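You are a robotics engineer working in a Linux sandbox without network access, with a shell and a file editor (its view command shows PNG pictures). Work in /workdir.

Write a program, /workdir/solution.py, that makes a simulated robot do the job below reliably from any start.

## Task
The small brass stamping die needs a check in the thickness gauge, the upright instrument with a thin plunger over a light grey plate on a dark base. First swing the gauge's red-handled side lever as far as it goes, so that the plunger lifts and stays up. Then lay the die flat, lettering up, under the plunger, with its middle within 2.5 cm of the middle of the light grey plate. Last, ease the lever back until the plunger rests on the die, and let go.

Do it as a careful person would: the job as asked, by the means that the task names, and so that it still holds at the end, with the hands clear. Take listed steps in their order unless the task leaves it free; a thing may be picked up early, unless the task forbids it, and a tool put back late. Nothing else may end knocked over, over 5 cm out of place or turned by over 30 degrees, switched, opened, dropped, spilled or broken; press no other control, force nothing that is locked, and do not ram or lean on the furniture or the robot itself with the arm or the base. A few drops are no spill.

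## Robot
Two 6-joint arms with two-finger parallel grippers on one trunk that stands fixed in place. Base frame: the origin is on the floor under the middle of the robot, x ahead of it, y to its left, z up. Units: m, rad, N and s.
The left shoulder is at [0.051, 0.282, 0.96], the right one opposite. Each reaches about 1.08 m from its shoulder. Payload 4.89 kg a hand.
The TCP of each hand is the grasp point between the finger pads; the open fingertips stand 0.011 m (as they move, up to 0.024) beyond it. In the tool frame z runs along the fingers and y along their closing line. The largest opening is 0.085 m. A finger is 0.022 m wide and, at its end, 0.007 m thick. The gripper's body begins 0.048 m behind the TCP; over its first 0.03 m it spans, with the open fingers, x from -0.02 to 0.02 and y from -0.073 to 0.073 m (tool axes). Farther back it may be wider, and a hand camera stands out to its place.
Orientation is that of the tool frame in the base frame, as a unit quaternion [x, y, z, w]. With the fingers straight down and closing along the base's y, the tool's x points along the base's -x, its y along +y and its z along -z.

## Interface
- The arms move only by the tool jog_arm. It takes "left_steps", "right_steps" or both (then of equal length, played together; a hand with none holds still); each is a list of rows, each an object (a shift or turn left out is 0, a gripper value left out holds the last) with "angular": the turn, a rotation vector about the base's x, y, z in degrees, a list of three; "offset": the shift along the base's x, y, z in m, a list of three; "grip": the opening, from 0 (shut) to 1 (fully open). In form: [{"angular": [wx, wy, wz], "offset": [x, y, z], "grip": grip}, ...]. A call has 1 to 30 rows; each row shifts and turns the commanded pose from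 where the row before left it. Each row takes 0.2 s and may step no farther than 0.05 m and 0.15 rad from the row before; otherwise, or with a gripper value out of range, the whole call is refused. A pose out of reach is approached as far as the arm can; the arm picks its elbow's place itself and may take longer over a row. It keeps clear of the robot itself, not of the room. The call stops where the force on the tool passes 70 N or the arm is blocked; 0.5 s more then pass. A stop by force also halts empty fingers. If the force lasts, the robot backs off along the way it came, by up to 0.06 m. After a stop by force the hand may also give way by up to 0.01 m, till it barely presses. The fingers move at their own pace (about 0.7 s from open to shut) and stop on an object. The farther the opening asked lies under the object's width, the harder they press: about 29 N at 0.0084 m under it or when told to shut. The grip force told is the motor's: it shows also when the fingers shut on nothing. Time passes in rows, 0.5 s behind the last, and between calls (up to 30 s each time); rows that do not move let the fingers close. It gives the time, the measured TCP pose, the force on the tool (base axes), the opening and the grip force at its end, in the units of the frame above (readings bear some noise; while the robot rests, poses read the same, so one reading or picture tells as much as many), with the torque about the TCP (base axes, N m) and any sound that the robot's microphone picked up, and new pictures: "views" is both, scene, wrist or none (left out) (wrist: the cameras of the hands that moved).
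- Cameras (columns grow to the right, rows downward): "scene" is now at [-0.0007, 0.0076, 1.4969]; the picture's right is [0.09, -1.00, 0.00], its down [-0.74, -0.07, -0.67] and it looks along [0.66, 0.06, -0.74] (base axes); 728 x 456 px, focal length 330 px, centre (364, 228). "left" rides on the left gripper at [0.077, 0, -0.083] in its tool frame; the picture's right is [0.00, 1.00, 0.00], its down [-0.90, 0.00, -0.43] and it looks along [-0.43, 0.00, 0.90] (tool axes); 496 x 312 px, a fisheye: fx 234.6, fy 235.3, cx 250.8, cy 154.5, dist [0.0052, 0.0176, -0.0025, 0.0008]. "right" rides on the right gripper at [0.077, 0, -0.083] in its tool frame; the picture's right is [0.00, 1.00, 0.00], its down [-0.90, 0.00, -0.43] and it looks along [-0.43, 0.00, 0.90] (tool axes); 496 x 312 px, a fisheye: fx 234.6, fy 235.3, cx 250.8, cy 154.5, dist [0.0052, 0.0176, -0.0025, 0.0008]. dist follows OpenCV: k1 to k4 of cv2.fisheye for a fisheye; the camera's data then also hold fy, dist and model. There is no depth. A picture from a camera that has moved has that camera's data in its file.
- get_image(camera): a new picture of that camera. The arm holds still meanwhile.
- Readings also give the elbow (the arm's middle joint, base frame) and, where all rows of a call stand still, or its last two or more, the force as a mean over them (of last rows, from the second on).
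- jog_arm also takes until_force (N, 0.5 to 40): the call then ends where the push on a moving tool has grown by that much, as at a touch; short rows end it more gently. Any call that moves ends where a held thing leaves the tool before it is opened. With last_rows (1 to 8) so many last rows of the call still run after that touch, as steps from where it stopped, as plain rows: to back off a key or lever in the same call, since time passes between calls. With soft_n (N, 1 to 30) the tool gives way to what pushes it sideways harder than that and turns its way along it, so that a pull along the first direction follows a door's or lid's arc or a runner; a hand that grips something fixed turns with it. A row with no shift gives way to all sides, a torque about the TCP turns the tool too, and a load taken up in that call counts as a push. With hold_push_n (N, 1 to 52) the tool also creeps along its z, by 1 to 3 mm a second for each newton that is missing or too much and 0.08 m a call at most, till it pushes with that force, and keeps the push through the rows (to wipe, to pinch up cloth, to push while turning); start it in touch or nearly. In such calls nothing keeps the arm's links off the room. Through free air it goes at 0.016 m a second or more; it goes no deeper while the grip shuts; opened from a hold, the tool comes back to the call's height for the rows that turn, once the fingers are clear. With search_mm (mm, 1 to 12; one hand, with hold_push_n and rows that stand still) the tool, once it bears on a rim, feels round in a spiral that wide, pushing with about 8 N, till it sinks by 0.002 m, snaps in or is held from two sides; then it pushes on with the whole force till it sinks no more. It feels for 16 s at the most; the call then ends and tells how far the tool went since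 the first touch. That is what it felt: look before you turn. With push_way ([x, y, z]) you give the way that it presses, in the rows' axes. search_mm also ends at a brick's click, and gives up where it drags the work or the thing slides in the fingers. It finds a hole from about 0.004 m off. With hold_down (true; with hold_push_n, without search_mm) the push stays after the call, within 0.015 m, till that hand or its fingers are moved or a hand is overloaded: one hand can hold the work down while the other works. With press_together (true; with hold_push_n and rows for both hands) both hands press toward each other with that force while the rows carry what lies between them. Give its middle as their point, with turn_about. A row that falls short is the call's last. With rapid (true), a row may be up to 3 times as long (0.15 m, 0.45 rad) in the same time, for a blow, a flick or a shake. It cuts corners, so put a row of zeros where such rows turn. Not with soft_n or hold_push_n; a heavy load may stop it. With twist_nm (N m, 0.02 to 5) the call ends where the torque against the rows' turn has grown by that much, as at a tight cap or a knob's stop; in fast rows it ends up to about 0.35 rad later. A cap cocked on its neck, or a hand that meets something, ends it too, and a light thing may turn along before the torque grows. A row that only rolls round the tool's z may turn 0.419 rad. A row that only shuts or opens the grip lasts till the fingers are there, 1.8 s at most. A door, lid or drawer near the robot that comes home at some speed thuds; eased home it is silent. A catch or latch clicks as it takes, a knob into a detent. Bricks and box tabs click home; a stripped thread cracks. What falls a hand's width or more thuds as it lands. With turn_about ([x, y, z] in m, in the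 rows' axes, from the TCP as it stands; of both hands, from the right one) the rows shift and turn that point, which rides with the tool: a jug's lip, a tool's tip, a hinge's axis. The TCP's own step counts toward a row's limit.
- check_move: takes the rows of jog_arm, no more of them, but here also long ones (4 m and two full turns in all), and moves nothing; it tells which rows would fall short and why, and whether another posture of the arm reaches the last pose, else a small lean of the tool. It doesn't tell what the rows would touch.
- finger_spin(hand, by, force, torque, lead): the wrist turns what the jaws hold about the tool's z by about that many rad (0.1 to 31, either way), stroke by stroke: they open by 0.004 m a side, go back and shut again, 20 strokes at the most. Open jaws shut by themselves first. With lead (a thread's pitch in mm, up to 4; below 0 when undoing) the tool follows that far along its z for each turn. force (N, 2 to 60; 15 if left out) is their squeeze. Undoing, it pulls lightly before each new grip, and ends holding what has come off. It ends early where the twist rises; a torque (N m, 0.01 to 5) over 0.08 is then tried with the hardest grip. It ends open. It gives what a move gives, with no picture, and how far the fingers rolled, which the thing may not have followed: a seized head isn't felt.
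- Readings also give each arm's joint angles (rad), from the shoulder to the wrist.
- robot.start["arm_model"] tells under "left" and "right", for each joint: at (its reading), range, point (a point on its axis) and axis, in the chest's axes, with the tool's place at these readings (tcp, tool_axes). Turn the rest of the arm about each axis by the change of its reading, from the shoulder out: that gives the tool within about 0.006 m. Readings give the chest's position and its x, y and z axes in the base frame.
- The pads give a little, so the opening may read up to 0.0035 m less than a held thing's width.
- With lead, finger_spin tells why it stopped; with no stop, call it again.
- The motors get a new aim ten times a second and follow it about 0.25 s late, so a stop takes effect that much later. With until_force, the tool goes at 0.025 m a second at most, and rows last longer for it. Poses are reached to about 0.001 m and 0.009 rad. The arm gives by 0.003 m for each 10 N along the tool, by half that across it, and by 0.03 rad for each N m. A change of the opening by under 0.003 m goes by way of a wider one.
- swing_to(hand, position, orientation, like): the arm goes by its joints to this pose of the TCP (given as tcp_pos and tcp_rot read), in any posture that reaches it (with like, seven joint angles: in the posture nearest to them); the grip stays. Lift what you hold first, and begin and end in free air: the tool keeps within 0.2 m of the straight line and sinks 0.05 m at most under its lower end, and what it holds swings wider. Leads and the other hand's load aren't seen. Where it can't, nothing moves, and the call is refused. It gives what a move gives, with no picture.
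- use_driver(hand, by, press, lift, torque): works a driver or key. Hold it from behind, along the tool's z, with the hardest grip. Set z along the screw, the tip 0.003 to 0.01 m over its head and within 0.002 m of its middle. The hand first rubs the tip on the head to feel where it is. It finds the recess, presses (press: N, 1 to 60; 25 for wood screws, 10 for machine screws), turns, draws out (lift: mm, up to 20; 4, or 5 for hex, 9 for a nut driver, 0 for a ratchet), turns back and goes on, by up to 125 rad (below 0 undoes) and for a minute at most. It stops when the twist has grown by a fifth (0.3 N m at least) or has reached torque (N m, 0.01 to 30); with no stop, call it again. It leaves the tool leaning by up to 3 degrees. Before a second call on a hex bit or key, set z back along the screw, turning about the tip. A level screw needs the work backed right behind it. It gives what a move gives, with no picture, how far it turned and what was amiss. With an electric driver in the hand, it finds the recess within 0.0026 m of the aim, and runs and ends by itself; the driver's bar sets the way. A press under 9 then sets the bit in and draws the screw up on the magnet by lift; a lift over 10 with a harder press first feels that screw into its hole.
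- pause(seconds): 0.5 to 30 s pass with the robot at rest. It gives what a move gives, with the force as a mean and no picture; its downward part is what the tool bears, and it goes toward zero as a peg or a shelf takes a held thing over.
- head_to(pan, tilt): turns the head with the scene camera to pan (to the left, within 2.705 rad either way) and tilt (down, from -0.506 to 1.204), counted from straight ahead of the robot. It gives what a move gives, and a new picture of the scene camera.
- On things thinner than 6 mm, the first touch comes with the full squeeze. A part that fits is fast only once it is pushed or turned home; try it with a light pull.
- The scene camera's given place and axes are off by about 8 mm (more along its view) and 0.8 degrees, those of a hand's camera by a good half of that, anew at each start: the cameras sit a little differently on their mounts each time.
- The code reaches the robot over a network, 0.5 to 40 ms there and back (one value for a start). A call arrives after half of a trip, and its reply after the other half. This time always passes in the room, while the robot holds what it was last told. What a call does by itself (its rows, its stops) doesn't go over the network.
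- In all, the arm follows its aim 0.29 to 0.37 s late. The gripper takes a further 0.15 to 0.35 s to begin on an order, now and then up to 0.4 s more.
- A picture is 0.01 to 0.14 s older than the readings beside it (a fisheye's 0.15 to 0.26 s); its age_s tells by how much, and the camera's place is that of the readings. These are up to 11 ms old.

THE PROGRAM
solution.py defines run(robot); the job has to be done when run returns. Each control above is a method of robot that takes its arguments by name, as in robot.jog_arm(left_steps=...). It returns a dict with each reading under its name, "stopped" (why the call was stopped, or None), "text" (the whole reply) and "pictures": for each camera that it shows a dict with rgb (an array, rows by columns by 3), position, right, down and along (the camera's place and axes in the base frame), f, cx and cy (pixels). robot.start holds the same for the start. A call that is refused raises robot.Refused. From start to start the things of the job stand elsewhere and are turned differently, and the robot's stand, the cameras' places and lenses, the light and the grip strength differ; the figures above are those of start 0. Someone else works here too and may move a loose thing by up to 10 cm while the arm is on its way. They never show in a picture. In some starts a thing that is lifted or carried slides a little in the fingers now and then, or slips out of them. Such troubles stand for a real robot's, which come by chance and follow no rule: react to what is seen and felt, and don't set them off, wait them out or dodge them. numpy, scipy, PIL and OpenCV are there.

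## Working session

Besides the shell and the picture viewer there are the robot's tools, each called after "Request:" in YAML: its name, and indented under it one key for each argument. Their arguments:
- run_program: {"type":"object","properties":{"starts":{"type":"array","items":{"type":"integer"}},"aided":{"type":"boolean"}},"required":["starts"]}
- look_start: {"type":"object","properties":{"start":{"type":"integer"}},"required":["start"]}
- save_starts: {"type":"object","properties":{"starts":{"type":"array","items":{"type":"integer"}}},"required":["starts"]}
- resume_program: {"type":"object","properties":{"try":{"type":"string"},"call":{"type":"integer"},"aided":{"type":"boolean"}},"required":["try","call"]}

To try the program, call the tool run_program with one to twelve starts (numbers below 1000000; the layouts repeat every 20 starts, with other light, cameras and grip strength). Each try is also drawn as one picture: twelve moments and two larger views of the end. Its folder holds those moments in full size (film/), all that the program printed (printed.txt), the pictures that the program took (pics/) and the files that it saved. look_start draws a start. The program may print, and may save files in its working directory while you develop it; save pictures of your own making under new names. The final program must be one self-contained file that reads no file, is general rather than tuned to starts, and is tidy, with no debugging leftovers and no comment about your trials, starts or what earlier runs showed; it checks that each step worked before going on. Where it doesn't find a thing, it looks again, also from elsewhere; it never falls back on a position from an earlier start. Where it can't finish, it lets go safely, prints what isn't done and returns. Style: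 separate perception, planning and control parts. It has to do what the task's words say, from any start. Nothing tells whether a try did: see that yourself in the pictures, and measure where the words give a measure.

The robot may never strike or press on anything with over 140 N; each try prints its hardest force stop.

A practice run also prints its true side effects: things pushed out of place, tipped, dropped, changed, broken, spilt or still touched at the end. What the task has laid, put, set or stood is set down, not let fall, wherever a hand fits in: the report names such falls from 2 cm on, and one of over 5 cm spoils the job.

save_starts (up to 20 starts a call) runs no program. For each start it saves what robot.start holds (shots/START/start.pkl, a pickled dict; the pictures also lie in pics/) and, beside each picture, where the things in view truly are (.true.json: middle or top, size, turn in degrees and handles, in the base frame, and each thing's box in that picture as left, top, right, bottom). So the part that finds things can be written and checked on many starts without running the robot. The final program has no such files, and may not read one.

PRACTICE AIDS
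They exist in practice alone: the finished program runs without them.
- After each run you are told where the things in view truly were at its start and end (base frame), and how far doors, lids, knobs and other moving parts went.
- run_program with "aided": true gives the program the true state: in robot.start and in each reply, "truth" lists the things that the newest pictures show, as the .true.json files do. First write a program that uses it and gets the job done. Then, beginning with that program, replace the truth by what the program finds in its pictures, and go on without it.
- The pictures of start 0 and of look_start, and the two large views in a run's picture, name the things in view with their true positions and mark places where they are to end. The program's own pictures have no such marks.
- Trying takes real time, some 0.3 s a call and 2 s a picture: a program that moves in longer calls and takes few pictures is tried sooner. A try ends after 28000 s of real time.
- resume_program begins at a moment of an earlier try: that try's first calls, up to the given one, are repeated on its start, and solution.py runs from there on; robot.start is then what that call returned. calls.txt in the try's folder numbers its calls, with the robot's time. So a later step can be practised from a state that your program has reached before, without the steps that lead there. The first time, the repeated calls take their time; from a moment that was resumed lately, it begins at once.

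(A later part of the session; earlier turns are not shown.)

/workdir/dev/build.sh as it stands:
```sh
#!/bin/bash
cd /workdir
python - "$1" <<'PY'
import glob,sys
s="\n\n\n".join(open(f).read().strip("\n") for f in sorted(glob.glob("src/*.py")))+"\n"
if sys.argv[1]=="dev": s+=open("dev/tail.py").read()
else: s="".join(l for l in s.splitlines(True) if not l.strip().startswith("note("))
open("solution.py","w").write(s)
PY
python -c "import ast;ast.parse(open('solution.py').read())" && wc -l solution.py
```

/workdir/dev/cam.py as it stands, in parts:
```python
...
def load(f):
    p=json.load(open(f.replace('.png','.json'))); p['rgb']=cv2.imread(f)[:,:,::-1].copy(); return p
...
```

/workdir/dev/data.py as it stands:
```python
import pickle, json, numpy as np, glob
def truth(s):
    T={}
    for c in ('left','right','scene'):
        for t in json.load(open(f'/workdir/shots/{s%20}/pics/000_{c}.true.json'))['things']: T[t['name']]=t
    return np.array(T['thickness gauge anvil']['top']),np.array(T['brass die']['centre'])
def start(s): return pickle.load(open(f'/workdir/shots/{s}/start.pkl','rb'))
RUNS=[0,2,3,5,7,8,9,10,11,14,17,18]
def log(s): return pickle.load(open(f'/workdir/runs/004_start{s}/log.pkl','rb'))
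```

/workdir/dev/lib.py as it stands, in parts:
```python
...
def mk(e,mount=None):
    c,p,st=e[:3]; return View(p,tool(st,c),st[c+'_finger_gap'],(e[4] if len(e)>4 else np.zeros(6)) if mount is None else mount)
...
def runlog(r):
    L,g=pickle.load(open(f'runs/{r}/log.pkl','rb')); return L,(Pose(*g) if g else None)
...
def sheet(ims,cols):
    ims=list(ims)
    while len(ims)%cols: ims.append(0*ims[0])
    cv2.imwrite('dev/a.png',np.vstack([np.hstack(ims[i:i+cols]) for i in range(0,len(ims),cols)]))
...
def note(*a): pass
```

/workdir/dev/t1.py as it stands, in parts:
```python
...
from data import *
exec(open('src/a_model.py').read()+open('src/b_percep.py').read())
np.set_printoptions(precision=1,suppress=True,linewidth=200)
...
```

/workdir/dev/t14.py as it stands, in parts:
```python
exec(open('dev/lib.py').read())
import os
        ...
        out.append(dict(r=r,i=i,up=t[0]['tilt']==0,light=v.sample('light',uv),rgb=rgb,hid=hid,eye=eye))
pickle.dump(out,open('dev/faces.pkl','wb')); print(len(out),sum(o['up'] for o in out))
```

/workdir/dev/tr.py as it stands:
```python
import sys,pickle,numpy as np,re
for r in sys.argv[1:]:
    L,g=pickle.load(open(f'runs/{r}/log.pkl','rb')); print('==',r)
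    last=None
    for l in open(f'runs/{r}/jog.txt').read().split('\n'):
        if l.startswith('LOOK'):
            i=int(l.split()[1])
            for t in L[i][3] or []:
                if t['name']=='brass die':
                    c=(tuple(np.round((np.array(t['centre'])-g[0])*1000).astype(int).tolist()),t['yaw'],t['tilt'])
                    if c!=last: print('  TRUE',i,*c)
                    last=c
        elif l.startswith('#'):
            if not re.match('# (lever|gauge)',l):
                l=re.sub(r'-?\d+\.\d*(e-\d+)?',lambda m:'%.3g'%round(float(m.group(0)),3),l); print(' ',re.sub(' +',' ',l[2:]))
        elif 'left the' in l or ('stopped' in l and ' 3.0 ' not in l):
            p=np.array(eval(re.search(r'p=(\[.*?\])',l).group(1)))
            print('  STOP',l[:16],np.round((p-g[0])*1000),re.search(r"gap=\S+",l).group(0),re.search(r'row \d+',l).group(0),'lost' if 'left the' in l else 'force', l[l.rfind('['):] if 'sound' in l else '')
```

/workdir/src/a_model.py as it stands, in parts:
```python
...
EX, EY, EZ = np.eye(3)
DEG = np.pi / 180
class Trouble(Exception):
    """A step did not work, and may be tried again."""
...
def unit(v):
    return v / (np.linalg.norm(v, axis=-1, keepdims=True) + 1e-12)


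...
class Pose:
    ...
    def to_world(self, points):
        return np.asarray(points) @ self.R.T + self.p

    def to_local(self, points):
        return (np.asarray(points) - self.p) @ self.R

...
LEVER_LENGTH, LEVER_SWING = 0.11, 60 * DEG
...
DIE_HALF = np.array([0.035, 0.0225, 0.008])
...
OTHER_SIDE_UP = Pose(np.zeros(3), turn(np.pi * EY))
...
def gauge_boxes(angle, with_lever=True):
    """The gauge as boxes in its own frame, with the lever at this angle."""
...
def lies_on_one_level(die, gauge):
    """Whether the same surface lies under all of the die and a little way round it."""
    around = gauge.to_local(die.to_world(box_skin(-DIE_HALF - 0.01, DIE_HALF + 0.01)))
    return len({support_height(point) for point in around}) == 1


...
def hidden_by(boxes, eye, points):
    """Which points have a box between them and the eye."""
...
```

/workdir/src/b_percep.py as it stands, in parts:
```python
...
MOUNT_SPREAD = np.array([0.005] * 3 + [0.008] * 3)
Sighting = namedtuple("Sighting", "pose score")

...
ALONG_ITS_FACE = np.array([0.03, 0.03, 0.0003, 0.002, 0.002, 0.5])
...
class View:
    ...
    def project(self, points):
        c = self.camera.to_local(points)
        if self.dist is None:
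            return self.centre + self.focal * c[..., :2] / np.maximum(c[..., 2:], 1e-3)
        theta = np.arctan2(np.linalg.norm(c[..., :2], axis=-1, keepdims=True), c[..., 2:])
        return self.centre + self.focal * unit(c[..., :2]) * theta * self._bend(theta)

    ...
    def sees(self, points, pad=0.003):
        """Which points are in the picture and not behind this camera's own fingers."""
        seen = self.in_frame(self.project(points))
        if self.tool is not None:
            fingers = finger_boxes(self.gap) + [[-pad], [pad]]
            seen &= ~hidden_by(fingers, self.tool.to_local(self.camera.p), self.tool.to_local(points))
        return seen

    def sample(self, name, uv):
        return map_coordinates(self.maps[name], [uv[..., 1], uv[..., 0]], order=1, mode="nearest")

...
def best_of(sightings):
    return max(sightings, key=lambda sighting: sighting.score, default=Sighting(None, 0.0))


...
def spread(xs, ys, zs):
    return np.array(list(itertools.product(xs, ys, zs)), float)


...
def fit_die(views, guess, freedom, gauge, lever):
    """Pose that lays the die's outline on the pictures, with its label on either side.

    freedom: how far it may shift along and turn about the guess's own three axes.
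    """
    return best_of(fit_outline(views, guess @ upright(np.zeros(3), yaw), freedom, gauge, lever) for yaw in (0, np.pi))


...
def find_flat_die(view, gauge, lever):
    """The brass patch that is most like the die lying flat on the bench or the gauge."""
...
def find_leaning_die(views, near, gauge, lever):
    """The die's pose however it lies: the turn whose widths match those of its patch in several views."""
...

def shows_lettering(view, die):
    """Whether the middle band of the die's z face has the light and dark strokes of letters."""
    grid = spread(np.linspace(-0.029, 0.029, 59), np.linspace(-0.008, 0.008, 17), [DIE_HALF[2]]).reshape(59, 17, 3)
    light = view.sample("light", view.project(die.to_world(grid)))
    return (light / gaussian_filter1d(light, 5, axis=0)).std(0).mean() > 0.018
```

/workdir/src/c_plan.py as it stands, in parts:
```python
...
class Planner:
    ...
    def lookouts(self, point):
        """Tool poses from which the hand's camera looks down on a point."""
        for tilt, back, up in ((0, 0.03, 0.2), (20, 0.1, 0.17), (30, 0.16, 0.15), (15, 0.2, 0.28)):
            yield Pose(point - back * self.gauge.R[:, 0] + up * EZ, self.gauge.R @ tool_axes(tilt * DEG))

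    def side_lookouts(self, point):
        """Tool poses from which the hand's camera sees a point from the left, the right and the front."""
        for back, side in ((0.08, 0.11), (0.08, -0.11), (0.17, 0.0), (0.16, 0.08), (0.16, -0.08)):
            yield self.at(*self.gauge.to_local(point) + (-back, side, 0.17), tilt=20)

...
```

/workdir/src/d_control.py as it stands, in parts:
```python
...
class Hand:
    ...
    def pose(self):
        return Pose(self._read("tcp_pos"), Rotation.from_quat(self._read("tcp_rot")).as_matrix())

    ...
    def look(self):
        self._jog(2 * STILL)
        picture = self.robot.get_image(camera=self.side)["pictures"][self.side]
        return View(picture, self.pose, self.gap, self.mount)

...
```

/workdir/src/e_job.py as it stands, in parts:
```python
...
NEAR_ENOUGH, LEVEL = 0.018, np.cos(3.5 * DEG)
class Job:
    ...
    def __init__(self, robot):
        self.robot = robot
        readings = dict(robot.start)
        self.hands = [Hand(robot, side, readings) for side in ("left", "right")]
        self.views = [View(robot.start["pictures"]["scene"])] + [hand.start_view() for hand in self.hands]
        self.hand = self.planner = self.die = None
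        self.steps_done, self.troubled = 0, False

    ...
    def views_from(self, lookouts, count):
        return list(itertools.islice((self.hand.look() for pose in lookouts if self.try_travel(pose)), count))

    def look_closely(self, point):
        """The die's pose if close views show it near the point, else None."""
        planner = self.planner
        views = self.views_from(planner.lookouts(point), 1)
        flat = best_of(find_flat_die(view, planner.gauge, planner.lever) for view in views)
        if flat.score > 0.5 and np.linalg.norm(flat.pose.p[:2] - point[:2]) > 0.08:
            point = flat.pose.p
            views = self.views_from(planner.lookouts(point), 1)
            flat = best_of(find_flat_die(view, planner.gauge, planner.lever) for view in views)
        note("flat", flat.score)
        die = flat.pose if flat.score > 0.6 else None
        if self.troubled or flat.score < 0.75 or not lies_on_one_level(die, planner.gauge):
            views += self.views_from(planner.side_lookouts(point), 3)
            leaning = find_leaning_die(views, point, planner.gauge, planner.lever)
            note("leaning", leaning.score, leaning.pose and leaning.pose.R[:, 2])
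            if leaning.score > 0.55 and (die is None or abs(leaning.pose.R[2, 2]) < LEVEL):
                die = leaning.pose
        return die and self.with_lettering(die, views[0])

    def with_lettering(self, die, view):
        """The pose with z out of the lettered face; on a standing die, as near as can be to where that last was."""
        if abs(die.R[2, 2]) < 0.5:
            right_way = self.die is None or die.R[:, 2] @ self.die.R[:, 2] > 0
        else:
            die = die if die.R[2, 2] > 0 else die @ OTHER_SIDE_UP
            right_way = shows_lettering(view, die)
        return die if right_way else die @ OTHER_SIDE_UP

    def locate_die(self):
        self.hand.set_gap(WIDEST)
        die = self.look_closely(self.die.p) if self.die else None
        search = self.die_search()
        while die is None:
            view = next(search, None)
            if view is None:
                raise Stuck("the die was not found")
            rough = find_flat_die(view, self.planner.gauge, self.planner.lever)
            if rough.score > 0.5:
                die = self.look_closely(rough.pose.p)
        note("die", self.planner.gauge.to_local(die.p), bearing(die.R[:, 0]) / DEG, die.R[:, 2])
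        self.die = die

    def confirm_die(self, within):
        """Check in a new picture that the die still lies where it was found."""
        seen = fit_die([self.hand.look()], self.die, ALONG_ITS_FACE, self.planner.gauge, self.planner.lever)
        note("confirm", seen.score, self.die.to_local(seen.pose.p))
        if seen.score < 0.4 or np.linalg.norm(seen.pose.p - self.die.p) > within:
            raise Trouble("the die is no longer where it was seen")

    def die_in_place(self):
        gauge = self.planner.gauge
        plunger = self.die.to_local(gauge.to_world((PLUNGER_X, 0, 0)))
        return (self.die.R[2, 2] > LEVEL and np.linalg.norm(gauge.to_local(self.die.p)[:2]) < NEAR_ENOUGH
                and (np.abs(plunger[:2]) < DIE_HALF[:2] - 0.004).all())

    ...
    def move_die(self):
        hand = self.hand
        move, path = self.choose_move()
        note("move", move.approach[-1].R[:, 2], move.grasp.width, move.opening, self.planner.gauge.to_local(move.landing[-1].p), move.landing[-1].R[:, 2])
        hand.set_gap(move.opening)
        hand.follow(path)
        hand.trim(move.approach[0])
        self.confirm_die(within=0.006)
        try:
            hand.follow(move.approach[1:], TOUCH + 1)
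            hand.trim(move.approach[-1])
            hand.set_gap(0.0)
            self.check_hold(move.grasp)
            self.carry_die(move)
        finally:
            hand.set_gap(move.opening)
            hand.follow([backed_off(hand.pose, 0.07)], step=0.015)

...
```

```bash
cd /workdir && cat > dev/t15.py <<'E'
exec(open('dev/lib.py').read())
F=pickle.load(open('dev/faces.pkl','rb'))
def metric(o):
    l=o['light'][12:129:2,29:62:2]
    return (l/gaussian_filter1d(l,5,axis=0)).std(0).mean()
F=[o for o in F if not o['hid'][12:129,29:62].any()]
for o in F: o['m']=metric(o)
F.sort(key=lambda o:o['m'])
print(len(F))
ims=[]
for o in F[:40]:
    e=o['eye']; print(o['r'],o['i'],o['up'],'%.4f'%o['m'],'d=%.2f'%np.linalg.norm(e),'ang=%d'%(np.degrees(np.arccos(e[2]/np.linalg.norm(e)))))
    l=o['light'].T; im=np.clip(128+ (l/np.median(l)-1)*800,0,255).astype(np.uint8); im=cv2.cvtColor(cv2.resize(im,None,fx=1.4,fy=1.4),cv2.COLOR_GRAY2BGR)
    cv2.putText(im,'%s %.3f'%('U' if o['up'] else 'D',o['m']),(5,15),0,0.5,(0,0,255),1); ims.append(im)
sheet(ims,8)
print([(o['r'],o['i'],round(o['m'],4)) for o in F if not o['up']])
E
python dev/t15.py
```

```text
199
007_start1 9 True 0.0022 d=0.14 ang=86
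008_start12 7 False 0.0037 d=0.34 ang=8
007_start0 6 True 0.0037 d=0.12 ang=85
008_start19 7 False 0.0039 d=0.33 ang=7
008_start19 9 False 0.0040 d=0.31 ang=21
008_start13 13 False 0.0043 d=0.30 ang=21
008_start13 12 False 0.0044 d=0.37 ang=25
008_start13 14 False 0.0053 d=0.18 ang=66
008_start12 8 False 0.0058 d=0.19 ang=66
008_start19 8 False 0.0061 d=0.19 ang=67
008_start19 10 False 0.0075 d=0.18 ang=66
009_start1 28 True 0.0076 d=0.33 ang=4
007_start0 8 True 0.0092 d=0.12 ang=85
009_start1 7 True 0.0131 d=0.33 ang=10
009_start1 12 True 0.0141 d=0.29 ang=8
007_start0 7 True 0.0150 d=0.13 ang=85
009_start1 34 True 0.0158 d=0.33 ang=10
009_start1 18 True 0.0163 d=0.30 ang=11
008_start13 17 True 0.0224 d=0.35 ang=16
009_start12 5 True 0.0237 d=0.31 ang=20
007_start5 8 True 0.0246 d=0.13 ang=85
008_start12 5 True 0.0247 d=0.31 ang=20
009_start9 7 True 0.0250 d=0.44 ang=42
008_start13 19 True 0.0265 d=0.35 ang=16
008_start12 22 True 0.0266 d=0.45 ang=41
008_start15 12 True 0.0272 d=0.38 ang=14
009_start18 7 True 0.0302 d=0.44 ang=41
008_start19 5 True 0.0310 d=0.30 ang=20
009_start14 7 True 0.0310 d=0.35 ang=20
009_start1 23 True 0.0326 d=0.33 ang=18
008_start13 21 True 0.0343 d=0.45 ang=42
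009_start9 5 True 0.0343 d=0.30 ang=20
007_start5 6 True 0.0348 d=0.29 ang=19
007_start7 4 True 0.0348 d=0.31 ang=20
009_start12 12 True 0.0348 d=0.45 ang=41
008_start13 15 True 0.0351 d=0.39 ang=25
006_start2 4 True 0.0353 d=0.29 ang=20
009_start13 7 True 0.0363 d=0.45 ang=42
008_start15 15 True 0.0375 d=0.45 ang=42
009_start1 29 True 0.0375 d=0.30 ang=21
[('008_start12', 7, np.float32(0.0037)), ('008_start19', 7, np.float32(0.0039)), ('008_start19', 9, np.float32(0.004)), ('008_start13', 13, np.float32(0.0043)), ('008_start13', 12, np.float32(0.0044)), ('008_start13', 14, np.float32(0.0053)), ('008_start12', 8, np.float32(0.0058)), ('008_start19', 8, np.float32(0.0061)), ('008_start19', 10, np.float32(0.0075))]
```

View /workdir/dev/a.png

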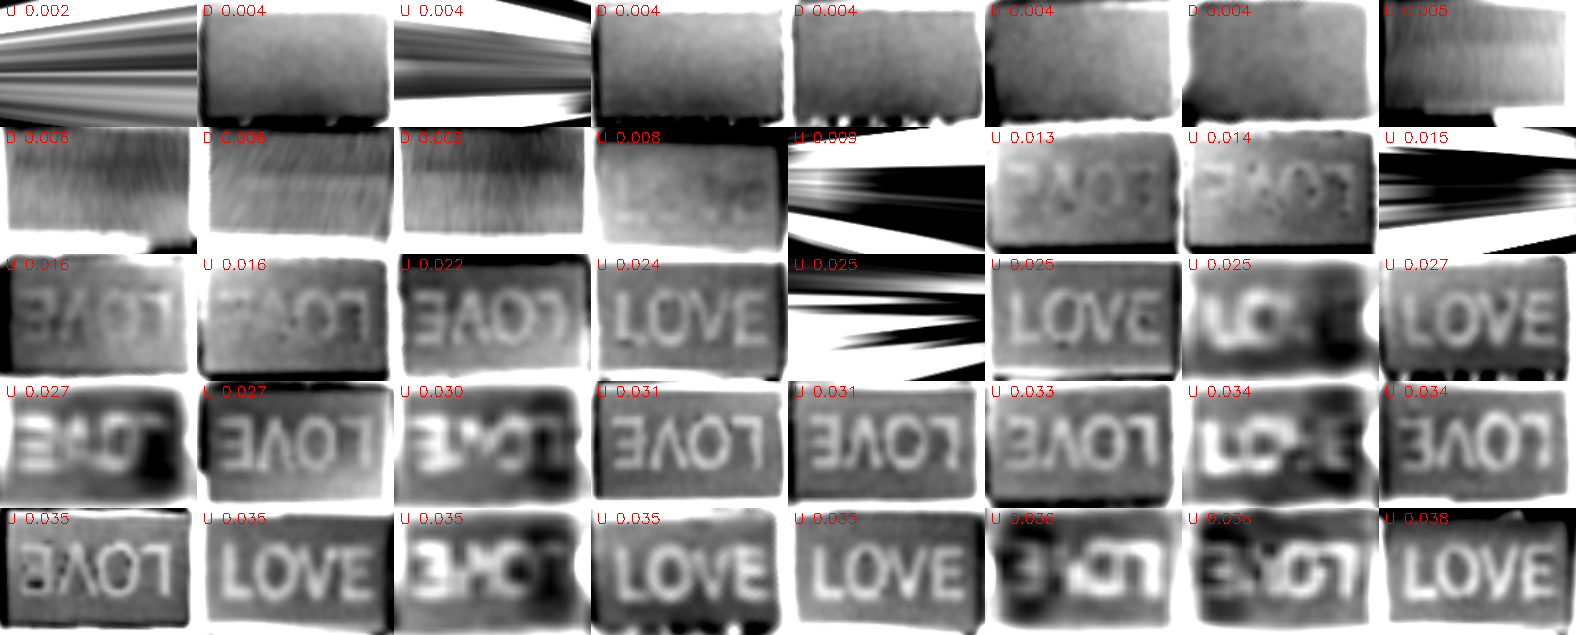

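```bash
cd /workdir && head -30 runs/009_start1/calls.txt | cut -c1-200; grep -n "left the" -B3 -A1 runs/009_start1/jog.txt | cut -c1-200 | head -60; ls runs/009_start1 | head
```

```text
1 6.1 s jog_arm
2 6.1 s check_move
3 8.3 s jog_arm
4 9.3 s jog_arm
5 9.3 s get_image
6 9.8 s check_move
7 13.4 s jog_arm
8 14.4 s jog_arm
9 14.4 s get_image
10 15.2 s check_move
11 21.2 s jog_arm
12 22.2 s jog_arm
13 22.2 s get_image
14 25.7 s jog_arm
15 25.8 s check_move
16 27.3 s jog_arm
17 28.3 s jog_arm
18 28.3 s get_image
19 32.6 s jog_arm
20 33.8 s jog_arm
21 35.4 s jog_arm
22 41.6 s jog_arm
23 45.9 s jog_arm
24 47.1 s jog_arm
25 48.7 s jog_arm
26 50.6 s jog_arm
27 51.6 s jog_arm
28 51.6 s get_image
29 53.5 s jog_arm
30 53.7 s check_move
42- 70.7 l n=4 4.0 p=[0.4739, 0.0715, 0.8254] gap=0.0849 F=[0.7, 0.1, -0.5] mF=[0.23, -0.38, -0.07]  
43- 71.9 l n=3  p=[0.4752, 0.0707, 0.824] gap=0.0849 F=[-0.3, -1.2, 0.0] mF=[-0.14, -0.37, 0.13]  
44- 74.3 l n=3  p=[0.4752, 0.0707, 0.8241] gap=0.0449 F=[-0.7, 1.1, 1.1] mF=[-0.23, 0.08, 0.33]  
45: 78.6 l n=23  p=[0.5874, 0.1798, 0.8748] gap=0.0000 F=[-1.2, 1.3, 0.1] mF=[-0.23, 0.08, 0.33] stopped in row 20 (left hand): the held thing left the tool; the commanded pose is now the measured one
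46- 80.6 l n=3  p=[0.5886, 0.1806, 0.8735] gap=0.0851 F=[0.8, 0.5, -0.1] mF=[0.05, -0.01, 0.12]  
--
102-151.2 l n=4 4.0 p=[0.4562, 0.1354, 0.8243] gap=0.0849 F=[-0.4, -0.3, 0.6] mF=[0.56, -0.32, -0.08]  
103-152.4 l n=3  p=[0.4561, 0.1354, 0.8243] gap=0.0849 F=[-0.4, 0.6, 0.2] mF=[-0.2, -0.02, 0.09]  
104-154.4 l n=3  p=[0.4562, 0.1356, 0.8248] gap=0.0450 F=[-1.2, 0.6, -0.1] mF=[-0.04, -0.06, 0.37]  
105:156.3 l n=16  p=[0.5042, 0.1668, 0.844] gap=0.0002 F=[0.5, 0.0, -0.2] mF=[-0.04, -0.06, 0.37] stopped in row 8 (left hand): the held thing left the tool; the commanded pose is now the measured one
106-158.3 l n=3  p=[0.5044, 0.167, 0.8438] gap=0.0849 F=[0.3, 0.1, -0.4] mF=[0.05, -0.11, 0.01]  
--
131-190.6 l n=4 4.0 p=[0.4667, 0.1452, 0.8233] gap=0.0849 F=[0.7, 0.7, -0.3] mF=[0.05, -0.12, 0.26]  
132-191.8 l n=3  p=[0.4666, 0.145, 0.8201] gap=0.0849 F=[-0.8, -0.1, 0.2] mF=[-0.07, -0.02, -0.07]  
133-194.0 l n=3  p=[0.4668, 0.1451, 0.8204] gap=0.0702 F=[1.1, 0.1, -1.6] mF=[0.19, 0.1, 0.53]  
134:196.5 l n=18  p=[0.4814, 0.1628, 0.8577] gap=0.0000 F=[-0.1, -1.0, -0.2] mF=[0.19, 0.1, 0.53] stopped in row 11 (left hand): the held thing left the tool; the commanded pose is now the measured on
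135-198.7 l n=3  p=[0.4811, 0.163, 0.858] gap=0.0853 F=[0.0, -0.4, -0.1] mF=[0.0, -0.01, 0.02]  
--
159-# confirm 1.0 [ 0.0002 -0.0004 -0.0004]
160-230.5 l n=4 4.0 p=[0.4645, 0.1432, 0.8205] gap=0.0853 F=[0.4, -0.3, -0.1] mF=[0.07, 0.28, 0.19]  
161-232.3 l n=3  p=[0.4646, 0.143, 0.8208] gap=0.0699 F=[0.0, 0.2, 0.7] mF=[0.21, -0.25, 0.21]  
162:236.4 l n=19  p=[0.6489, 0.1807, 0.8715] gap=0.0000 F=[-1.6, -0.2, 0.2] mF=[0.21, -0.25, 0.21] stopped in row 18 (left hand): the held thing left the tool; the commanded pose is now the measured o
163-238.6 l n=3  p=[0.6496, 0.1808, 0.8709] gap=0.0853 F=[0.1, -0.2, -0.2] mF=[-0.25, 0.21, -0.18]  
--
191-272.1 l n=4 4.0 p=[0.5635, 0.1812, 0.8209] gap=0.0853 F=[0.6, 0.0, -0.1] mF=[0.23, 0.02, -0.28]  
192-273.3 l n=3  p=[0.565, 0.179, 0.8196] gap=0.0853 F=[-0.1, -0.4, -0.3] mF=[-0.05, -0.18, -0.15]  
193-275.5 l n=3  p=[0.5649, 0.179, 0.8197] gap=0.0700 F=[1.0, -0.6, -0.4] mF=[-0.4, 0.1, 0.11]  
194:277.7 l n=13  p=[0.5905, 0.1812, 0.8679] gap=0.0000 F=[1.0, -0.4, -0.7] mF=[-0.4, 0.1, 0.11] stopped in row 9 (left hand): the held thing left the tool; the commanded pose is now the measured one 
195-279.7 l n=3  p=[0.5899, 0.1811, 0.8685] gap=0.0849 F=[-0.7, 0.7, -0.1] mF=[0.11, -0.12, 0.05]  
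calls.txt
film
film.png
jog.txt
log.pkl
pics
printed.txt
solution.py
```

```bash
cd /workdir && python - <<'E'
p='src/b_percep.py'; s=open(p).read()
i=s.index('def shows_lettering')
s=s[:i]+'''def lettering_evidence(views, die, gauge, lever):
    """Above 0 if a view shows the strokes of letters on the die's z face, below 0 if it is blank, 0 if unseen.

    Only views at a slant count: from straight above, the letters look like the brass round them.
    """
    band = die.to_world(spread(np.linspace(-0.029, 0.029, 59), np.linspace(-0.008, 0.008, 17), [DIE_HALF[2]]))
    contrasts = []
    for view in views:
        slant = np.arccos(unit(die.to_local(view.camera.p))[2])
        hidden = hidden_by(gauge_boxes(lever), gauge.to_local(view.camera.p), gauge.to_local(band))
        if 14 * DEG < slant < 76 * DEG and (view.sees(band) & ~hidden).mean() > 0.8:
            light = view.sample("light", view.project(band)).reshape(59, 17)
            contrasts.append((light / gaussian_filter1d(light, 5, axis=0)).std(0).mean())
    return max(contrasts) - 0.016 if contrasts else 0.0


def with_lettering(views, die, gauge, lever):
    """The die's pose with z out of the lettered face; as given, if the views do not tell."""
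    return max((die, die @ OTHER_SIDE_UP), key=lambda pose: lettering_evidence(views, pose, gauge, lever))
'''
open(p,'w').write(s)

p='src/e_job.py'; s=open(p).read()
a=s.index('    def look_closely'); b=s.index('    def locate_die')
s=s[:a]+'''    def look_closely(self, point):
        """The die's pose if close views show it near the point, else None."""
        planner, scene = self.planner, (self.planner.gauge, self.planner.lever)
        views = self.views_from(planner.lookouts(point), 1)
        flat = best_of(find_flat_die(view, *scene) for view in views)
        if flat.score > 0.5 and np.linalg.norm(flat.pose.p[:2] - point[:2]) > 0.08:
            point = flat.pose.p
            views = self.views_from(planner.lookouts(point), 1)
            flat = best_of(find_flat_die(view, *scene) for view in views)
        note("flat", flat.score, flat.pose and lettering_evidence(views, flat.pose, *scene))
        die = flat.pose if flat.score > 0.6 else None
        if (not self.troubled and flat.score > 0.75 and lies_on_one_level(die, planner.gauge)
                and lettering_evidence(views, die, *scene) > 0):
            return die
        views += self.views_from(planner.side_lookouts(point), 3)
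        leaning = find_leaning_die(views, point, *scene)
        note("leaning", leaning.score, leaning.pose and leaning.pose.R[:, 2])
        if leaning.score > 0.55 and (die is None or abs(leaning.pose.R[2, 2]) < LEVEL):
            die = leaning.pose
        if die is None:
            return None
        likely_side = self.die.R[:, 2] if self.die and abs(die.R[2, 2]) < 0.5 else EZ
        note("evidence", [round(float(lettering_evidence([v], d, *scene)), 3) for d in (die, die @ OTHER_SIDE_UP) for v in views])
        return with_lettering(views, die if die.R[:, 2] @ likely_side > 0 else die @ OTHER_SIDE_UP, *scene)

'''+s[b:]
a=s.index('    def confirm_die'); b=s.index('    def die_in_place')
s=s[:a]+'''    def confirm_die(self):
        """Check in a new picture that the die still lies where it was found.

        Where it was doubted before and then found in the same place, this view just shows it badly.
        """
        seen = fit_die([self.hand.look()], self.die, ALONG_ITS_FACE, self.planner.gauge, self.planner.lever)
        note("confirm", seen.score, self.die.to_local(seen.pose.p))
        doubted, self.doubted = self.doubted, None
        if seen.score > 0.4 and np.linalg.norm(seen.pose.p - self.die.p) < 0.006:
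            return
        if doubted is None or np.linalg.norm(doubted.p - self.die.p) > 0.004:
            self.doubted = self.die
            raise Trouble("the die does not show where it was found")

'''+s[b:]
s=s.replace("self.confirm_die(within=0.006)","self.confirm_die()")
s=s.replace("self.hand = self.planner = self.die = None","self.hand = self.planner = self.die = self.doubted = None")
open(p,'w').write(s)
E
cat > dev/t16.py <<'E'
exec(open('dev/lib.py').read())
for r,idx in (('009_start1',(40,41,42,43)),('009_start1',(45,46,47,48)),('008_start12',(10,11,12,13)),('008_start19',(12,13,14,15)),('008_start13',(8,9,10,11)),('008_start15',(8,9,10,11)),('008_start16',(8,9,10,11)),('009_start1',(8,9,10,11))):
    L,g=runlog(r); views=[mk(L[i]) for i in idx]; t=[t for t in L[idx[0]][3] if t['name']=='brass die'][0]
    s=find_leaning_die(views,np.array(t['centre']),g,LEVER_SWING)
    print(r,idx,t['tilt'],t['yaw'],round(s.score,2),np.round(s.pose.R[:,2],2).tolist())
    for d in (s.pose,s.pose@OTHER_SIDE_UP):
        print('   ',[(int(np.degrees(np.arccos(unit(d.to_local(v.camera.p))[2]))),round(float(lettering_evidence([v],d,g,LEVER_SWING)),3)) for v in views])
E
python dev/t16.py
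```

```text
009_start1 (40, 41, 42, 43) 90 -180.0 0.78 [-0.01, 1.0, 0.0]
    [(89, 0.0), (68, 0.053), (110, 0.0), (89, 0.0)]
    [(90, 0.0), (111, 0.0), (69, 0.035), (90, 0.0)]
009_start1 (45, 46, 47, 48) 90 -180.0 0.77 [0.0, -1.0, -0.01]
    [(91, 0.0), (111, 0.0), (70, 0.031), (90, 0.0)]
    [(88, 0.0), (68, 0.053), (109, 0.0), (89, 0.0)]
008_start12 (10, 11, 12, 13) 90 0.0 0.9 [0.02, 1.0, -0.01]
    [(89, 0.0), (69, 0.027), (110, 0.0), (89, 0.0)]
    [(90, 0.0), (110, 0.0), (69, 0.047), (90, 0.0)]
008_start19 (12, 13, 14, 15) 90 0.0 0.98 [-0.0, 1.0, 0.02]
    [(89, 0.0), (68, 0.035), (110, 0.0), (89, 0.0)]
    [(90, 0.0), (111, 0.0), (69, 0.061), (90, 0.0)]
008_start13 (8, 9, 10, 11) 30 180.0 0.84 [-0.48, -0.0, 0.88]
    [(20, 0.152), (19, 0.006), (15, 0.047), (2, 0.0)]
    [(159, 0.0), (160, 0.0), (164, 0.0), (177, 0.0)]
008_start15 (8, 9, 10, 11) 10 179.0 0.97 [-0.16, -0.01, 0.99]
    [(35, 0.029), (33, 0.054), (40, 0.041), (43, 0.099)]
    [(144, 0.0), (146, 0.0), (139, 0.0), (136, 0.0)]
008_start16 (8, 9, 10, 11) 27 -26.0 0.95 [-0.46, -0.03, 0.89]
    [(21, 0.129), (20, 0.013), (17, 0.015), (71, 0.097)]
    [(158, 0.0), (159, 0.0), (162, 0.0), (108, 0.0)]
009_start1 (8, 9, 10, 11) 0 -23.0 0.96 [0.02, -0.0, 1.0]
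    [(34, 0.029), (30, 0.04), (39, 0.03), (67, 0.106)]
    [(145, 0.0), (149, 0.0), (140, 0.0), (112, 0.0)]
```

```bash
cd /workdir && cat > dev/t16.py <<'E'
exec(open('dev/lib.py').read())
import os
if not os.path.exists('dev/faces2.pkl'):
  out=[]
  for r,idx in (('009_start1',(40,41,42,43)),('008_start12',(10,11,12,13)),('008_start19',(12,13,14,15)),('008_start13',(8,9,10,11)),('008_start15',(8,9,10,11)),('008_start16',(8,9,10,11)),('009_start1',(8,9,10,11)),('009_start1',(35,36,37,38))):
    L,g=runlog(r); views=[mk(L[i]) for i in idx]; t=[t for t in L[idx[0]][3] if t['name']=='brass die'][0]
    s=find_leaning_die(views,np.array(t['centre']),g,LEVER_SWING)
    for d in (s.pose,s.pose@OTHER_SIDE_UP):
        for i,v in zip(idx,views):
            eye=d.to_local(v.camera.p)
            if unit(eye)[2]>0.2:
                grid = spread(np.linspace(-0.035, 0.035, 141), np.linspace(-0.0225, 0.0225, 91), [DIE_HALF[2]]).reshape(141, 91, 3)
                out.append(dict(r=r,i=i,light=v.sample('light',v.project(d.to_world(grid))),eye=eye))
  pickle.dump(out,open('dev/faces2.pkl','wb'))
F=pickle.load(open('dev/faces2.pkl','rb'))
def m0(o):
    l=o['light'][12:129:2,29:62:2]
    return (l/gaussian_filter1d(l,5,axis=0)).std(0).mean()
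def m1(o):
    l=o['light'][20:121:2,29:62:2]
    return np.median(np.abs(l/gaussian_filter1d(l,3,axis=0,mode='nearest')-1))
ims=[]
for o in F:
    l=o['light'].T; im=np.clip(128+ (l/np.median(l)-1)*500,0,255).astype(np.uint8); im=cv2.cvtColor(cv2.resize(im,None,fx=1.8,fy=1.8),cv2.COLOR_GRAY2BGR)
    cv2.putText(im,'%d %.3f %.4f'%(np.degrees(np.arccos(unit(o['eye'])[2])),m0(o),m1(o)),(5,15),0,0.6,(0,0,255),2); ims.append(im)
sheet(ims,6)
G=[o for o in pickle.load(open('dev/faces.pkl','rb')) if not o['hid'][12:129,29:62].any()]
ang=lambda o:int(np.degrees(np.arccos(unit(o['eye'])[2])))
print('down',[(ang(o),round(float(m1(o)),4)) for o in G if not o['up']])
print('up',sorted([(round(float(m1(o)),4),ang(o)) for o in G if o['up'] and ang(o)<76])[:30])
E
python dev/t16.py
```

```text
down [(8, 0.0019), (66, 0.0031), (25, 0.0021), (21, 0.0023), (66, 0.0024), (7, 0.0019), (67, 0.0037), (21, 0.002), (66, 0.0041)]
up [(0.0036, 4), (0.0066, 10), (0.0072, 8), (0.0076, 11), (0.0086, 42), (0.009, 10), (0.0111, 41), (0.0126, 16), (0.013, 41), (0.0139, 20), (0.0142, 41), (0.0152, 16), (0.0153, 42), (0.0158, 20), (0.0163, 41), (0.0165, 14), (0.0166, 18), (0.017, 42), (0.0173, 42), (0.0176, 41), (0.0177, 42), (0.0183, 42), (0.0188, 51), (0.0189, 25), (0.0195, 20), (0.0196, 20), (0.0198, 41), (0.0199, 19), (0.02, 42), (0.0203, 20)]
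```

View /workdir/dev/a.png

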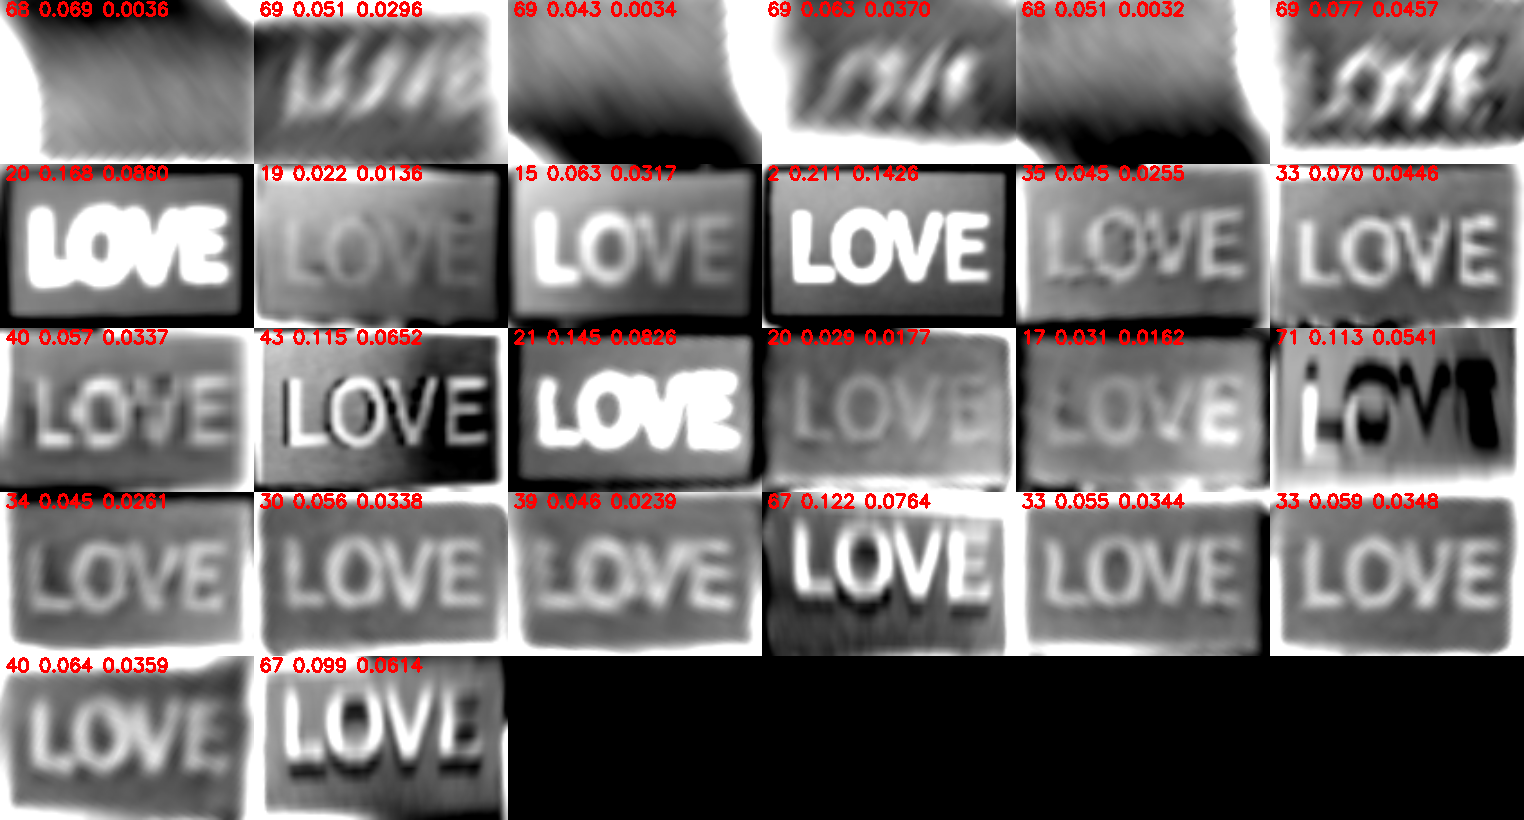

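```bash
cd /workdir && python - <<'E'
p='src/b_percep.py'; s=open(p).read()
s=s.replace("np.linspace(-0.029, 0.029, 59), np.linspace(-0.008, 0.008, 17), [DIE_HALF[2]]))\n    contrasts","np.linspace(-0.025, 0.025, 51), np.linspace(-0.008, 0.008, 17), [DIE_HALF[2]]))\n    contrasts")
s=s.replace("""reshape(59, 17)
            contrasts.append((light / gaussian_filter1d(light, 5, axis=0)).std(0).mean())
    return max(contrasts) - 0.016 if contrasts else 0.0""","""reshape(51, 17)
            contrasts.append(np.median(np.abs(light / gaussian_filter1d(light, 3, axis=0, mode="nearest") - 1)))
    return max(contrasts) - LETTER_CONTRAST if contrasts else 0.0""")
s=s.replace("""Sighting = namedtuple""","""LETTER_CONTRAST = 0.01
Sighting = namedtuple""")
open(p,'w').write(s)
E
tail -28 src/b_percep.py; dev/build.sh dev
```

```text
        widths = np.ptp(cone @ sides.T, axis=0) * np.linalg.norm(middle - view.camera.p)
        misfit = misfit + np.abs(2 * (np.abs(sides @ turns) @ (DIE_HALF - DIE_ROUNDING) + DIE_ROUNDING) - widths).sum(1)
    guesses = []
    for R in turns[np.argsort(misfit)[:200]]:
        if len(guesses) < 4 and all(np.abs(np.diag(R.T @ other)).min() < np.cos(20 * DEG) for other in guesses):
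            guesses.append(R)
    return best_of(fit_die([view for view, _, _ in patches], Pose(middle, R), ANY_WAY, gauge, lever) for R in guesses)


def lettering_evidence(views, die, gauge, lever):
    """Above 0 if a view shows the strokes of letters on the die's z face, below 0 if it is blank, 0 if unseen.

    Only views at a slant count: from straight above, the letters look like the brass round them.
    """
    band = die.to_world(spread(np.linspace(-0.025, 0.025, 51), np.linspace(-0.008, 0.008, 17), [DIE_HALF[2]]))
    contrasts = []
    for view in views:
        slant = np.arccos(unit(die.to_local(view.camera.p))[2])
        hidden = hidden_by(gauge_boxes(lever), gauge.to_local(view.camera.p), gauge.to_local(band))
        if 14 * DEG < slant < 76 * DEG and (view.sees(band) & ~hidden).mean() > 0.8:
            light = view.sample("light", view.project(band)).reshape(51, 17)
            contrasts.append(np.median(np.abs(light / gaussian_filter1d(light, 3, axis=0, mode="nearest") - 1)))
    return max(contrasts) - LETTER_CONTRAST if contrasts else 0.0


def with_lettering(views, die, gauge, lever):
    """The die's pose with z out of the lettered face; as given, if the views do not tell."""
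    return max((die, die @ OTHER_SIDE_UP), key=lambda pose: lettering_evidence(views, pose, gauge, lever))
1243 solution.py
```

Request:
run_program:
  starts: [1,21,41,14]
  aided: true

```text
start 1: the program ran to its end; ended at 132 s after 76 calls; force stops 0; side effects: none; picture: runs/010_start1/film.png
truly, at the start (base frame, m): thickness gauge lifting lever middle [0.7, 0.099, 1.0], turned to -0.0 degrees (shut 0.0, open 60.0); brass die middle [0.475, 0.053, 0.808], turned -90.0 degrees; thickness gauge anvil top [0.705, 0.18, 0.838], turned -90.0 degrees
truly, at the end (base frame, m): thickness gauge lifting lever middle [0.707, 0.099, 1.03], turned to 23.7 degrees (shut 0.0, open 60.0); brass die middle [0.705, 0.182, 0.846], turned 0.0 degrees; thickness gauge anvil top [0.705, 0.18, 0.838], turned -90.0 degrees; thickness gauge power switch middle [0.677, 0.18, 0.99], turned to 0.0 degrees (shut 0.0, open 90.0); thickness gauge foot middle [0.725, 0.18, 0.909], slid to 0.0158 (shut 0.0, open 0.04); board coupon middle [0.549, -0.05, 0.801], turned -92.0 degrees; board coupon middle [0.449, -0.05, 0.801], turned -93.0 degrees; board coupon middle [0.649, -0.05, 0.801], turned -90.0 degrees; star bow middle [0.42, -0.436, 0.813], turned -123.0 degrees
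truly, parts that move: thickness gauge lifting lever turns from 0 (shut) to 60 (open) degrees: -0 at the start, -0 to 60 on the way, 23.7 at the end; thickness gauge power switch turns from 0 (shut) to 90 (open) degrees: 0 at the start, 0 to 0 on the way, 0 at the end; thickness gauge foot slides from 0 (shut) to 40 (open) mm: -0 at the start, -0 to 40 on the way, 15.8 at the end; counting scale power switch turns from 0 (shut) to 90 (open) degrees: 0 at the start, 0 to 0 on the way, 0 at the end
Done: the plunger rests on the die.

start 21: the program ran to its end; ended at 140 s after 76 calls; force stops 0; side effects: none; picture: runs/010_start21/film.png
truly, at the start (base frame, m): thickness gauge lifting lever middle [0.7, 0.099, 1.0], turned to -0.0 degrees (shut 0.0, open 60.0); brass die middle [0.475, 0.053, 0.808], turned -90.0 degrees; thickness gauge anvil top [0.705, 0.18, 0.838], turned -90.0 degrees
truly, at the end (base frame, m): thickness gauge lifting lever middle [0.707, 0.099, 1.03], turned to 23.7 degrees (shut 0.0, open 60.0); brass die middle [0.705, 0.18, 0.846], turned 0.0 degrees; thickness gauge anvil top [0.705, 0.18, 0.838], turned -90.0 degrees; thickness gauge power switch middle [0.677, 0.18, 0.99], turned to 0.0 degrees (shut 0.0, open 90.0); thickness gauge foot middle [0.725, 0.18, 0.909], slid to 0.0158 (shut 0.0, open 0.04); board coupon middle [0.549, -0.05, 0.801], turned -92.0 degrees; board coupon middle [0.449, -0.05, 0.801], turned -93.0 degrees; board coupon middle [0.649, -0.05, 0.801], turned -90.0 degrees; star bow middle [0.42, -0.436, 0.813], turned -123.0 degrees; star bow middle [0.42, -0.508, 0.813], turned -14.0 degrees
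truly, parts that move: thickness gauge lifting lever turns from 0 (shut) to 60 (open) degrees: -0 at the start, -0 to 60 on the way, 23.7 at the end; thickness gauge power switch turns from 0 (shut) to 90 (open) degrees: 0 at the start, 0 to 0 on the way, 0 at the end; thickness gauge foot slides from 0 (shut) to 40 (open) mm: -0 at the start, -0 to 40 on the way, 15.8 at the end; counting scale power switch turns from 0 (shut) to 90 (open) degrees: 0 at the start, 0 to 0 on the way, 0 at the end
Done: the plunger rests on the die.

start 41: the program ran to its end; ended at 171 s after 102 calls; force stops 0; side effects: none; picture: runs/010_start41/film.png
truly, at the start (base frame, m): thickness gauge lifting lever middle [0.7, 0.099, 1.0], turned to -0.0 degrees (shut 0.0, open 60.0); brass die middle [0.475, 0.053, 0.808], turned -90.0 degrees; thickness gauge anvil top [0.705, 0.18, 0.838], turned -90.0 degrees; thickness gauge power switch middle [0.677, 0.18, 0.99], turned to 0.0 degrees (shut 0.0, open 90.0); board coupon middle [0.449, -0.05, 0.801], turned -93.0 degrees; counting scale power switch middle [0.64, -0.3, 0.863], turned to 0.0 degrees (shut 0.0, open 90.0); star bow middle [0.42, -0.292, 0.813], turned -20.0 degrees; star bow middle [0.49, -0.292, 0.813], turned -95.0 degrees; board coupon middle [0.549, -0.05, 0.801], turned -92.0 degrees
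truly, at the end (base frame, m): thickness gauge lifting lever middle [0.707, 0.099, 1.03], turned to 23.7 degrees (shut 0.0, open 60.0); brass die middle [0.705, 0.181, 0.846], turned 0.0 degrees; thickness gauge anvil top [0.705, 0.18, 0.838], turned -90.0 degrees; thickness gauge power switch middle [0.677, 0.18, 0.99], turned to 0.0 degrees (shut 0.0, open 90.0); thickness gauge foot middle [0.725, 0.18, 0.909], slid to 0.0158 (shut 0.0, open 0.04); board coupon middle [0.549, -0.05, 0.801], turned -92.0 degrees; board coupon middle [0.449, -0.05, 0.801], turned -93.0 degrees; board coupon middle [0.649, -0.05, 0.801], turned -90.0 degrees; star bow middle [0.42, -0.436, 0.813], turned -123.0 degrees; star bow middle [0.42, -0.508, 0.813], turned -14.0 degrees
truly, parts that move: thickness gauge lifting lever turns from 0 (shut) to 60 (open) degrees: -0 at the start, -0 to 60 on the way, 23.7 at the end; thickness gauge power switch turns from 0 (shut) to 90 (open) degrees: 0 at the start, 0 to 0 on the way, 0 at the end; counting scale power switch turns from 0 (shut) to 90 (open) degrees: 0 at the start, 0 to 0 on the way, 0 at the end; thickness gauge foot slides from 0 (shut) to 40 (open) mm: -0 at the start, -0 to 40 on the way, 15.8 at the end
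Trying again: stopped in row 2 (left hand): the force on the tool changed by as much as was asked.
Done: the plunger rests on the die.

start 14: the program ran to its end; ended at 134 s after 72 calls; force stops 0; side effects: none; picture: runs/010_start14/film.png
truly, at the start (base frame, m): thickness gauge lifting lever middle [0.8, 0.099, 1.0], turned to -0.0 degrees (shut 0.0, open 60.0); brass die middle [0.656, 0.054, 0.808], turned -90.0 degrees; thickness gauge anvil top [0.805, 0.18, 0.838], turned -90.0 degrees
truly, at the end (base frame, m): thickness gauge lifting lever middle [0.807, 0.099, 1.03], turned to 23.7 degrees (shut 0.0, open 60.0); brass die middle [0.814, 0.18, 0.846], turned -90.0 degrees; thickness gauge anvil top [0.805, 0.18, 0.838], turned -90.0 degrees; thickness gauge power switch middle [0.777, 0.18, 0.99], turned to 0.0 degrees (shut 0.0, open 90.0); thickness gauge foot middle [0.825, 0.18, 0.909], slid to 0.0158 (shut 0.0, open 0.04); board coupon middle [0.605, -0.098, 0.801], turned -92.0 degrees; board coupon middle [0.705, -0.098, 0.801], turned -90.0 degrees; board coupon middle [0.505, -0.098, 0.801], turned -93.0 degrees
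truly, parts that move: thickness gauge lifting lever turns from 0 (shut) to 60 (open) degrees: -0 at the start, -0 to 60 on the way, 23.7 at the end; thickness gauge power switch turns from 0 (shut) to 90 (open) degrees: 0 at the start, 0 to 0 on the way, 0 at the end; thickness gauge foot slides from 0 (shut) to 40 (open) mm: -0 at the start, -0 to 40 on the way, 15.8 at the end; counting scale power switch turns from 0 (shut) to 90 (open) degrees: 0 at the start, 0 to 0 on the way, 0 at the end
Done: the plunger rests on the die.
```

```bash
cd /workdir && python dev/tr.py 010_start41 010_start1 010_start21; grep -n "row 2 " -B8 -A6 runs/010_start41/jog.txt | cut -c1-220
```

```text
== 010_start41
  TRUE 0 (-231, -127, -31) -90.0 0
  flat 0.92 0.016
  die [-0.23 -0.128 -0.03 ] 89.9 [-0 -0 1]
  move [-0.001 -0.766 -0.643] 0.045 0.085 [-0.017 0 0.029] [ 0.766 -0.002 -0.643]
  confirm 0.788 [ 0 -0.001 -0]
  STOP  74.5 l n=4 4.0  [-232.  -99.   -8.] gap=0.0851 row 2 force 
  TRUE 7 (-273, -78, -31) -88.0 0
  flat 1 0.002
  leaning 0.92 [0.014 0.009 1]
  evidence [0.002, 0.039, 0.038, 0.046, 0, 0, 0, 0]
  die [-0.271 -0.078 -0.03] -87.9 [-0 0 1]
  move [ 0.028 -0.765 -0.643] 0.045 0.085 [-0.017 0 0.029] [ 0.766 -0.002 -0.643]
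  confirm 0.83 [ 0.001 -0 -0]
  TRUE 12 (-1, 1, 7) 0.0 0
  flat 0.957 0.016
  die [0 0.001 0.008] -180 [ 0 -0e+00 1e+00]
  confirm 0.865 [-0.001 -0.001 -0 ]
== 010_start1
  TRUE 0 (-229, -128, -31) -90.0 0
  flat 0.9 0.014
  die [-0.23 -0.128 -0.03] 89.9 [-0 -0 1]
  move [-0.001 -0.766 -0.643] 0.045 0.085 [-0.017 0 0.029] [ 0.766 -0.004 -0.643]
  confirm 0.892 [ 0.001 -0 -0 ]
  TRUE 7 (1, 1, 7) 0.0 0
  flat 1 0.01
  die [-0 0.002 0.008] 179 [ 0 -0e+00 1e+00]
  confirm 0.869 [-0 0.001 -0 ]
== 010_start21
  TRUE 0 (-231, -126, -29) -90.0 0
  flat 0.92 0.019
  die [-0.23 -0.128 -0.03 ] 89.8 [-0 0e+00 1e+00]
  move [-0.002 -0.766 -0.643] 0.045 0.085 [-0.017 0 0.029] [ 0.766 -0.004 -0.643]
  confirm 0.774 [-0.001 -0 0]
  TRUE 7 (-1, 1, 9) 0.0 0
  flat 0.957 0.021
  die [ 0 -0 0.008] 180 [ 0 -0e+00 1e+00]
  confirm 0.859 [-0 -0 -0 ]
34-# die [-0.2301 -0.1275 -0.03  ] 89.9025 [-0. -0.  1.]
35-# move [-0.0013 -0.766  -0.6428] 0.045 0.085 [-0.0168  0.      0.0285] [ 0.766  -0.0018 -0.6428]
36- 64.9 l n=3  p=[0.4426, 0.0528, 1.0091] gap=0.0851 F=[-0.1, 0.2, -0.1] mF=[-0.05, -0.03, -0.17]  
37- 68.7 l n=16  p=[0.4773, 0.1113, 0.8745] gap=0.0851 F=[-0.4, 0.3, 0.0] mF=[-0.21, 0.13, 0.13]  
38- 70.0 l n=3  p=[0.476, 0.1118, 0.8746] gap=0.0851 F=[0.0, 0.0, 0.4] mF=[-0.07, 0.14, 0.13]  
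39- 71.0 l n=2  p=[0.476, 0.1118, 0.8746] gap=0.0851 F=[0.3, 0.2, 0.3] mF=[0.03, -0.02, -0.12]  
40-LOOK 6
41-# confirm 0.7884 [ 0.0001 -0.0005 -0.0001]
42: 74.5 l n=4 4.0 p=[0.474, 0.0814, 0.8309] gap=0.0851 F=[-0.2, 0.5, 0.3] mF=[0.03, -0.02, -0.12] stopped in row 2 (left hand): the force on the tool changed by as much as was asked; the commanded pose now lies on the r
43- 75.8 l n=3  p=[0.474, 0.0816, 0.831] gap=0.0851 F=[0.7, 0.7, 1.2] mF=[0.18, 0.0, 0.67]  
44- 78.0 l n=8  p=[0.4747, 0.1545, 0.8764] gap=0.0851 F=[0.0, 0.0, -0.5] mF=[-0.28, 0.39, 0.07]  
45- 79.3 l n=3  p=[0.4748, 0.1545, 0.8764] gap=0.0851 F=[-0.1, -0.5, -0.6] mF=[0.14, -0.09, -0.06]  
46- 83.3 l n=16  p=[0.4454, 0.0536, 1.01] gap=0.0851 F=[0.0, -0.6, 0.3] mF=[-0.33, 0.07, 0.1]  
47- 84.3 l n=2  p=[0.4455, 0.0537, 1.01] gap=0.0851 F=[0.5, -0.2, 0.0] mF=[0.06, 0.15, 0.03]  
48-LOOK 7
```

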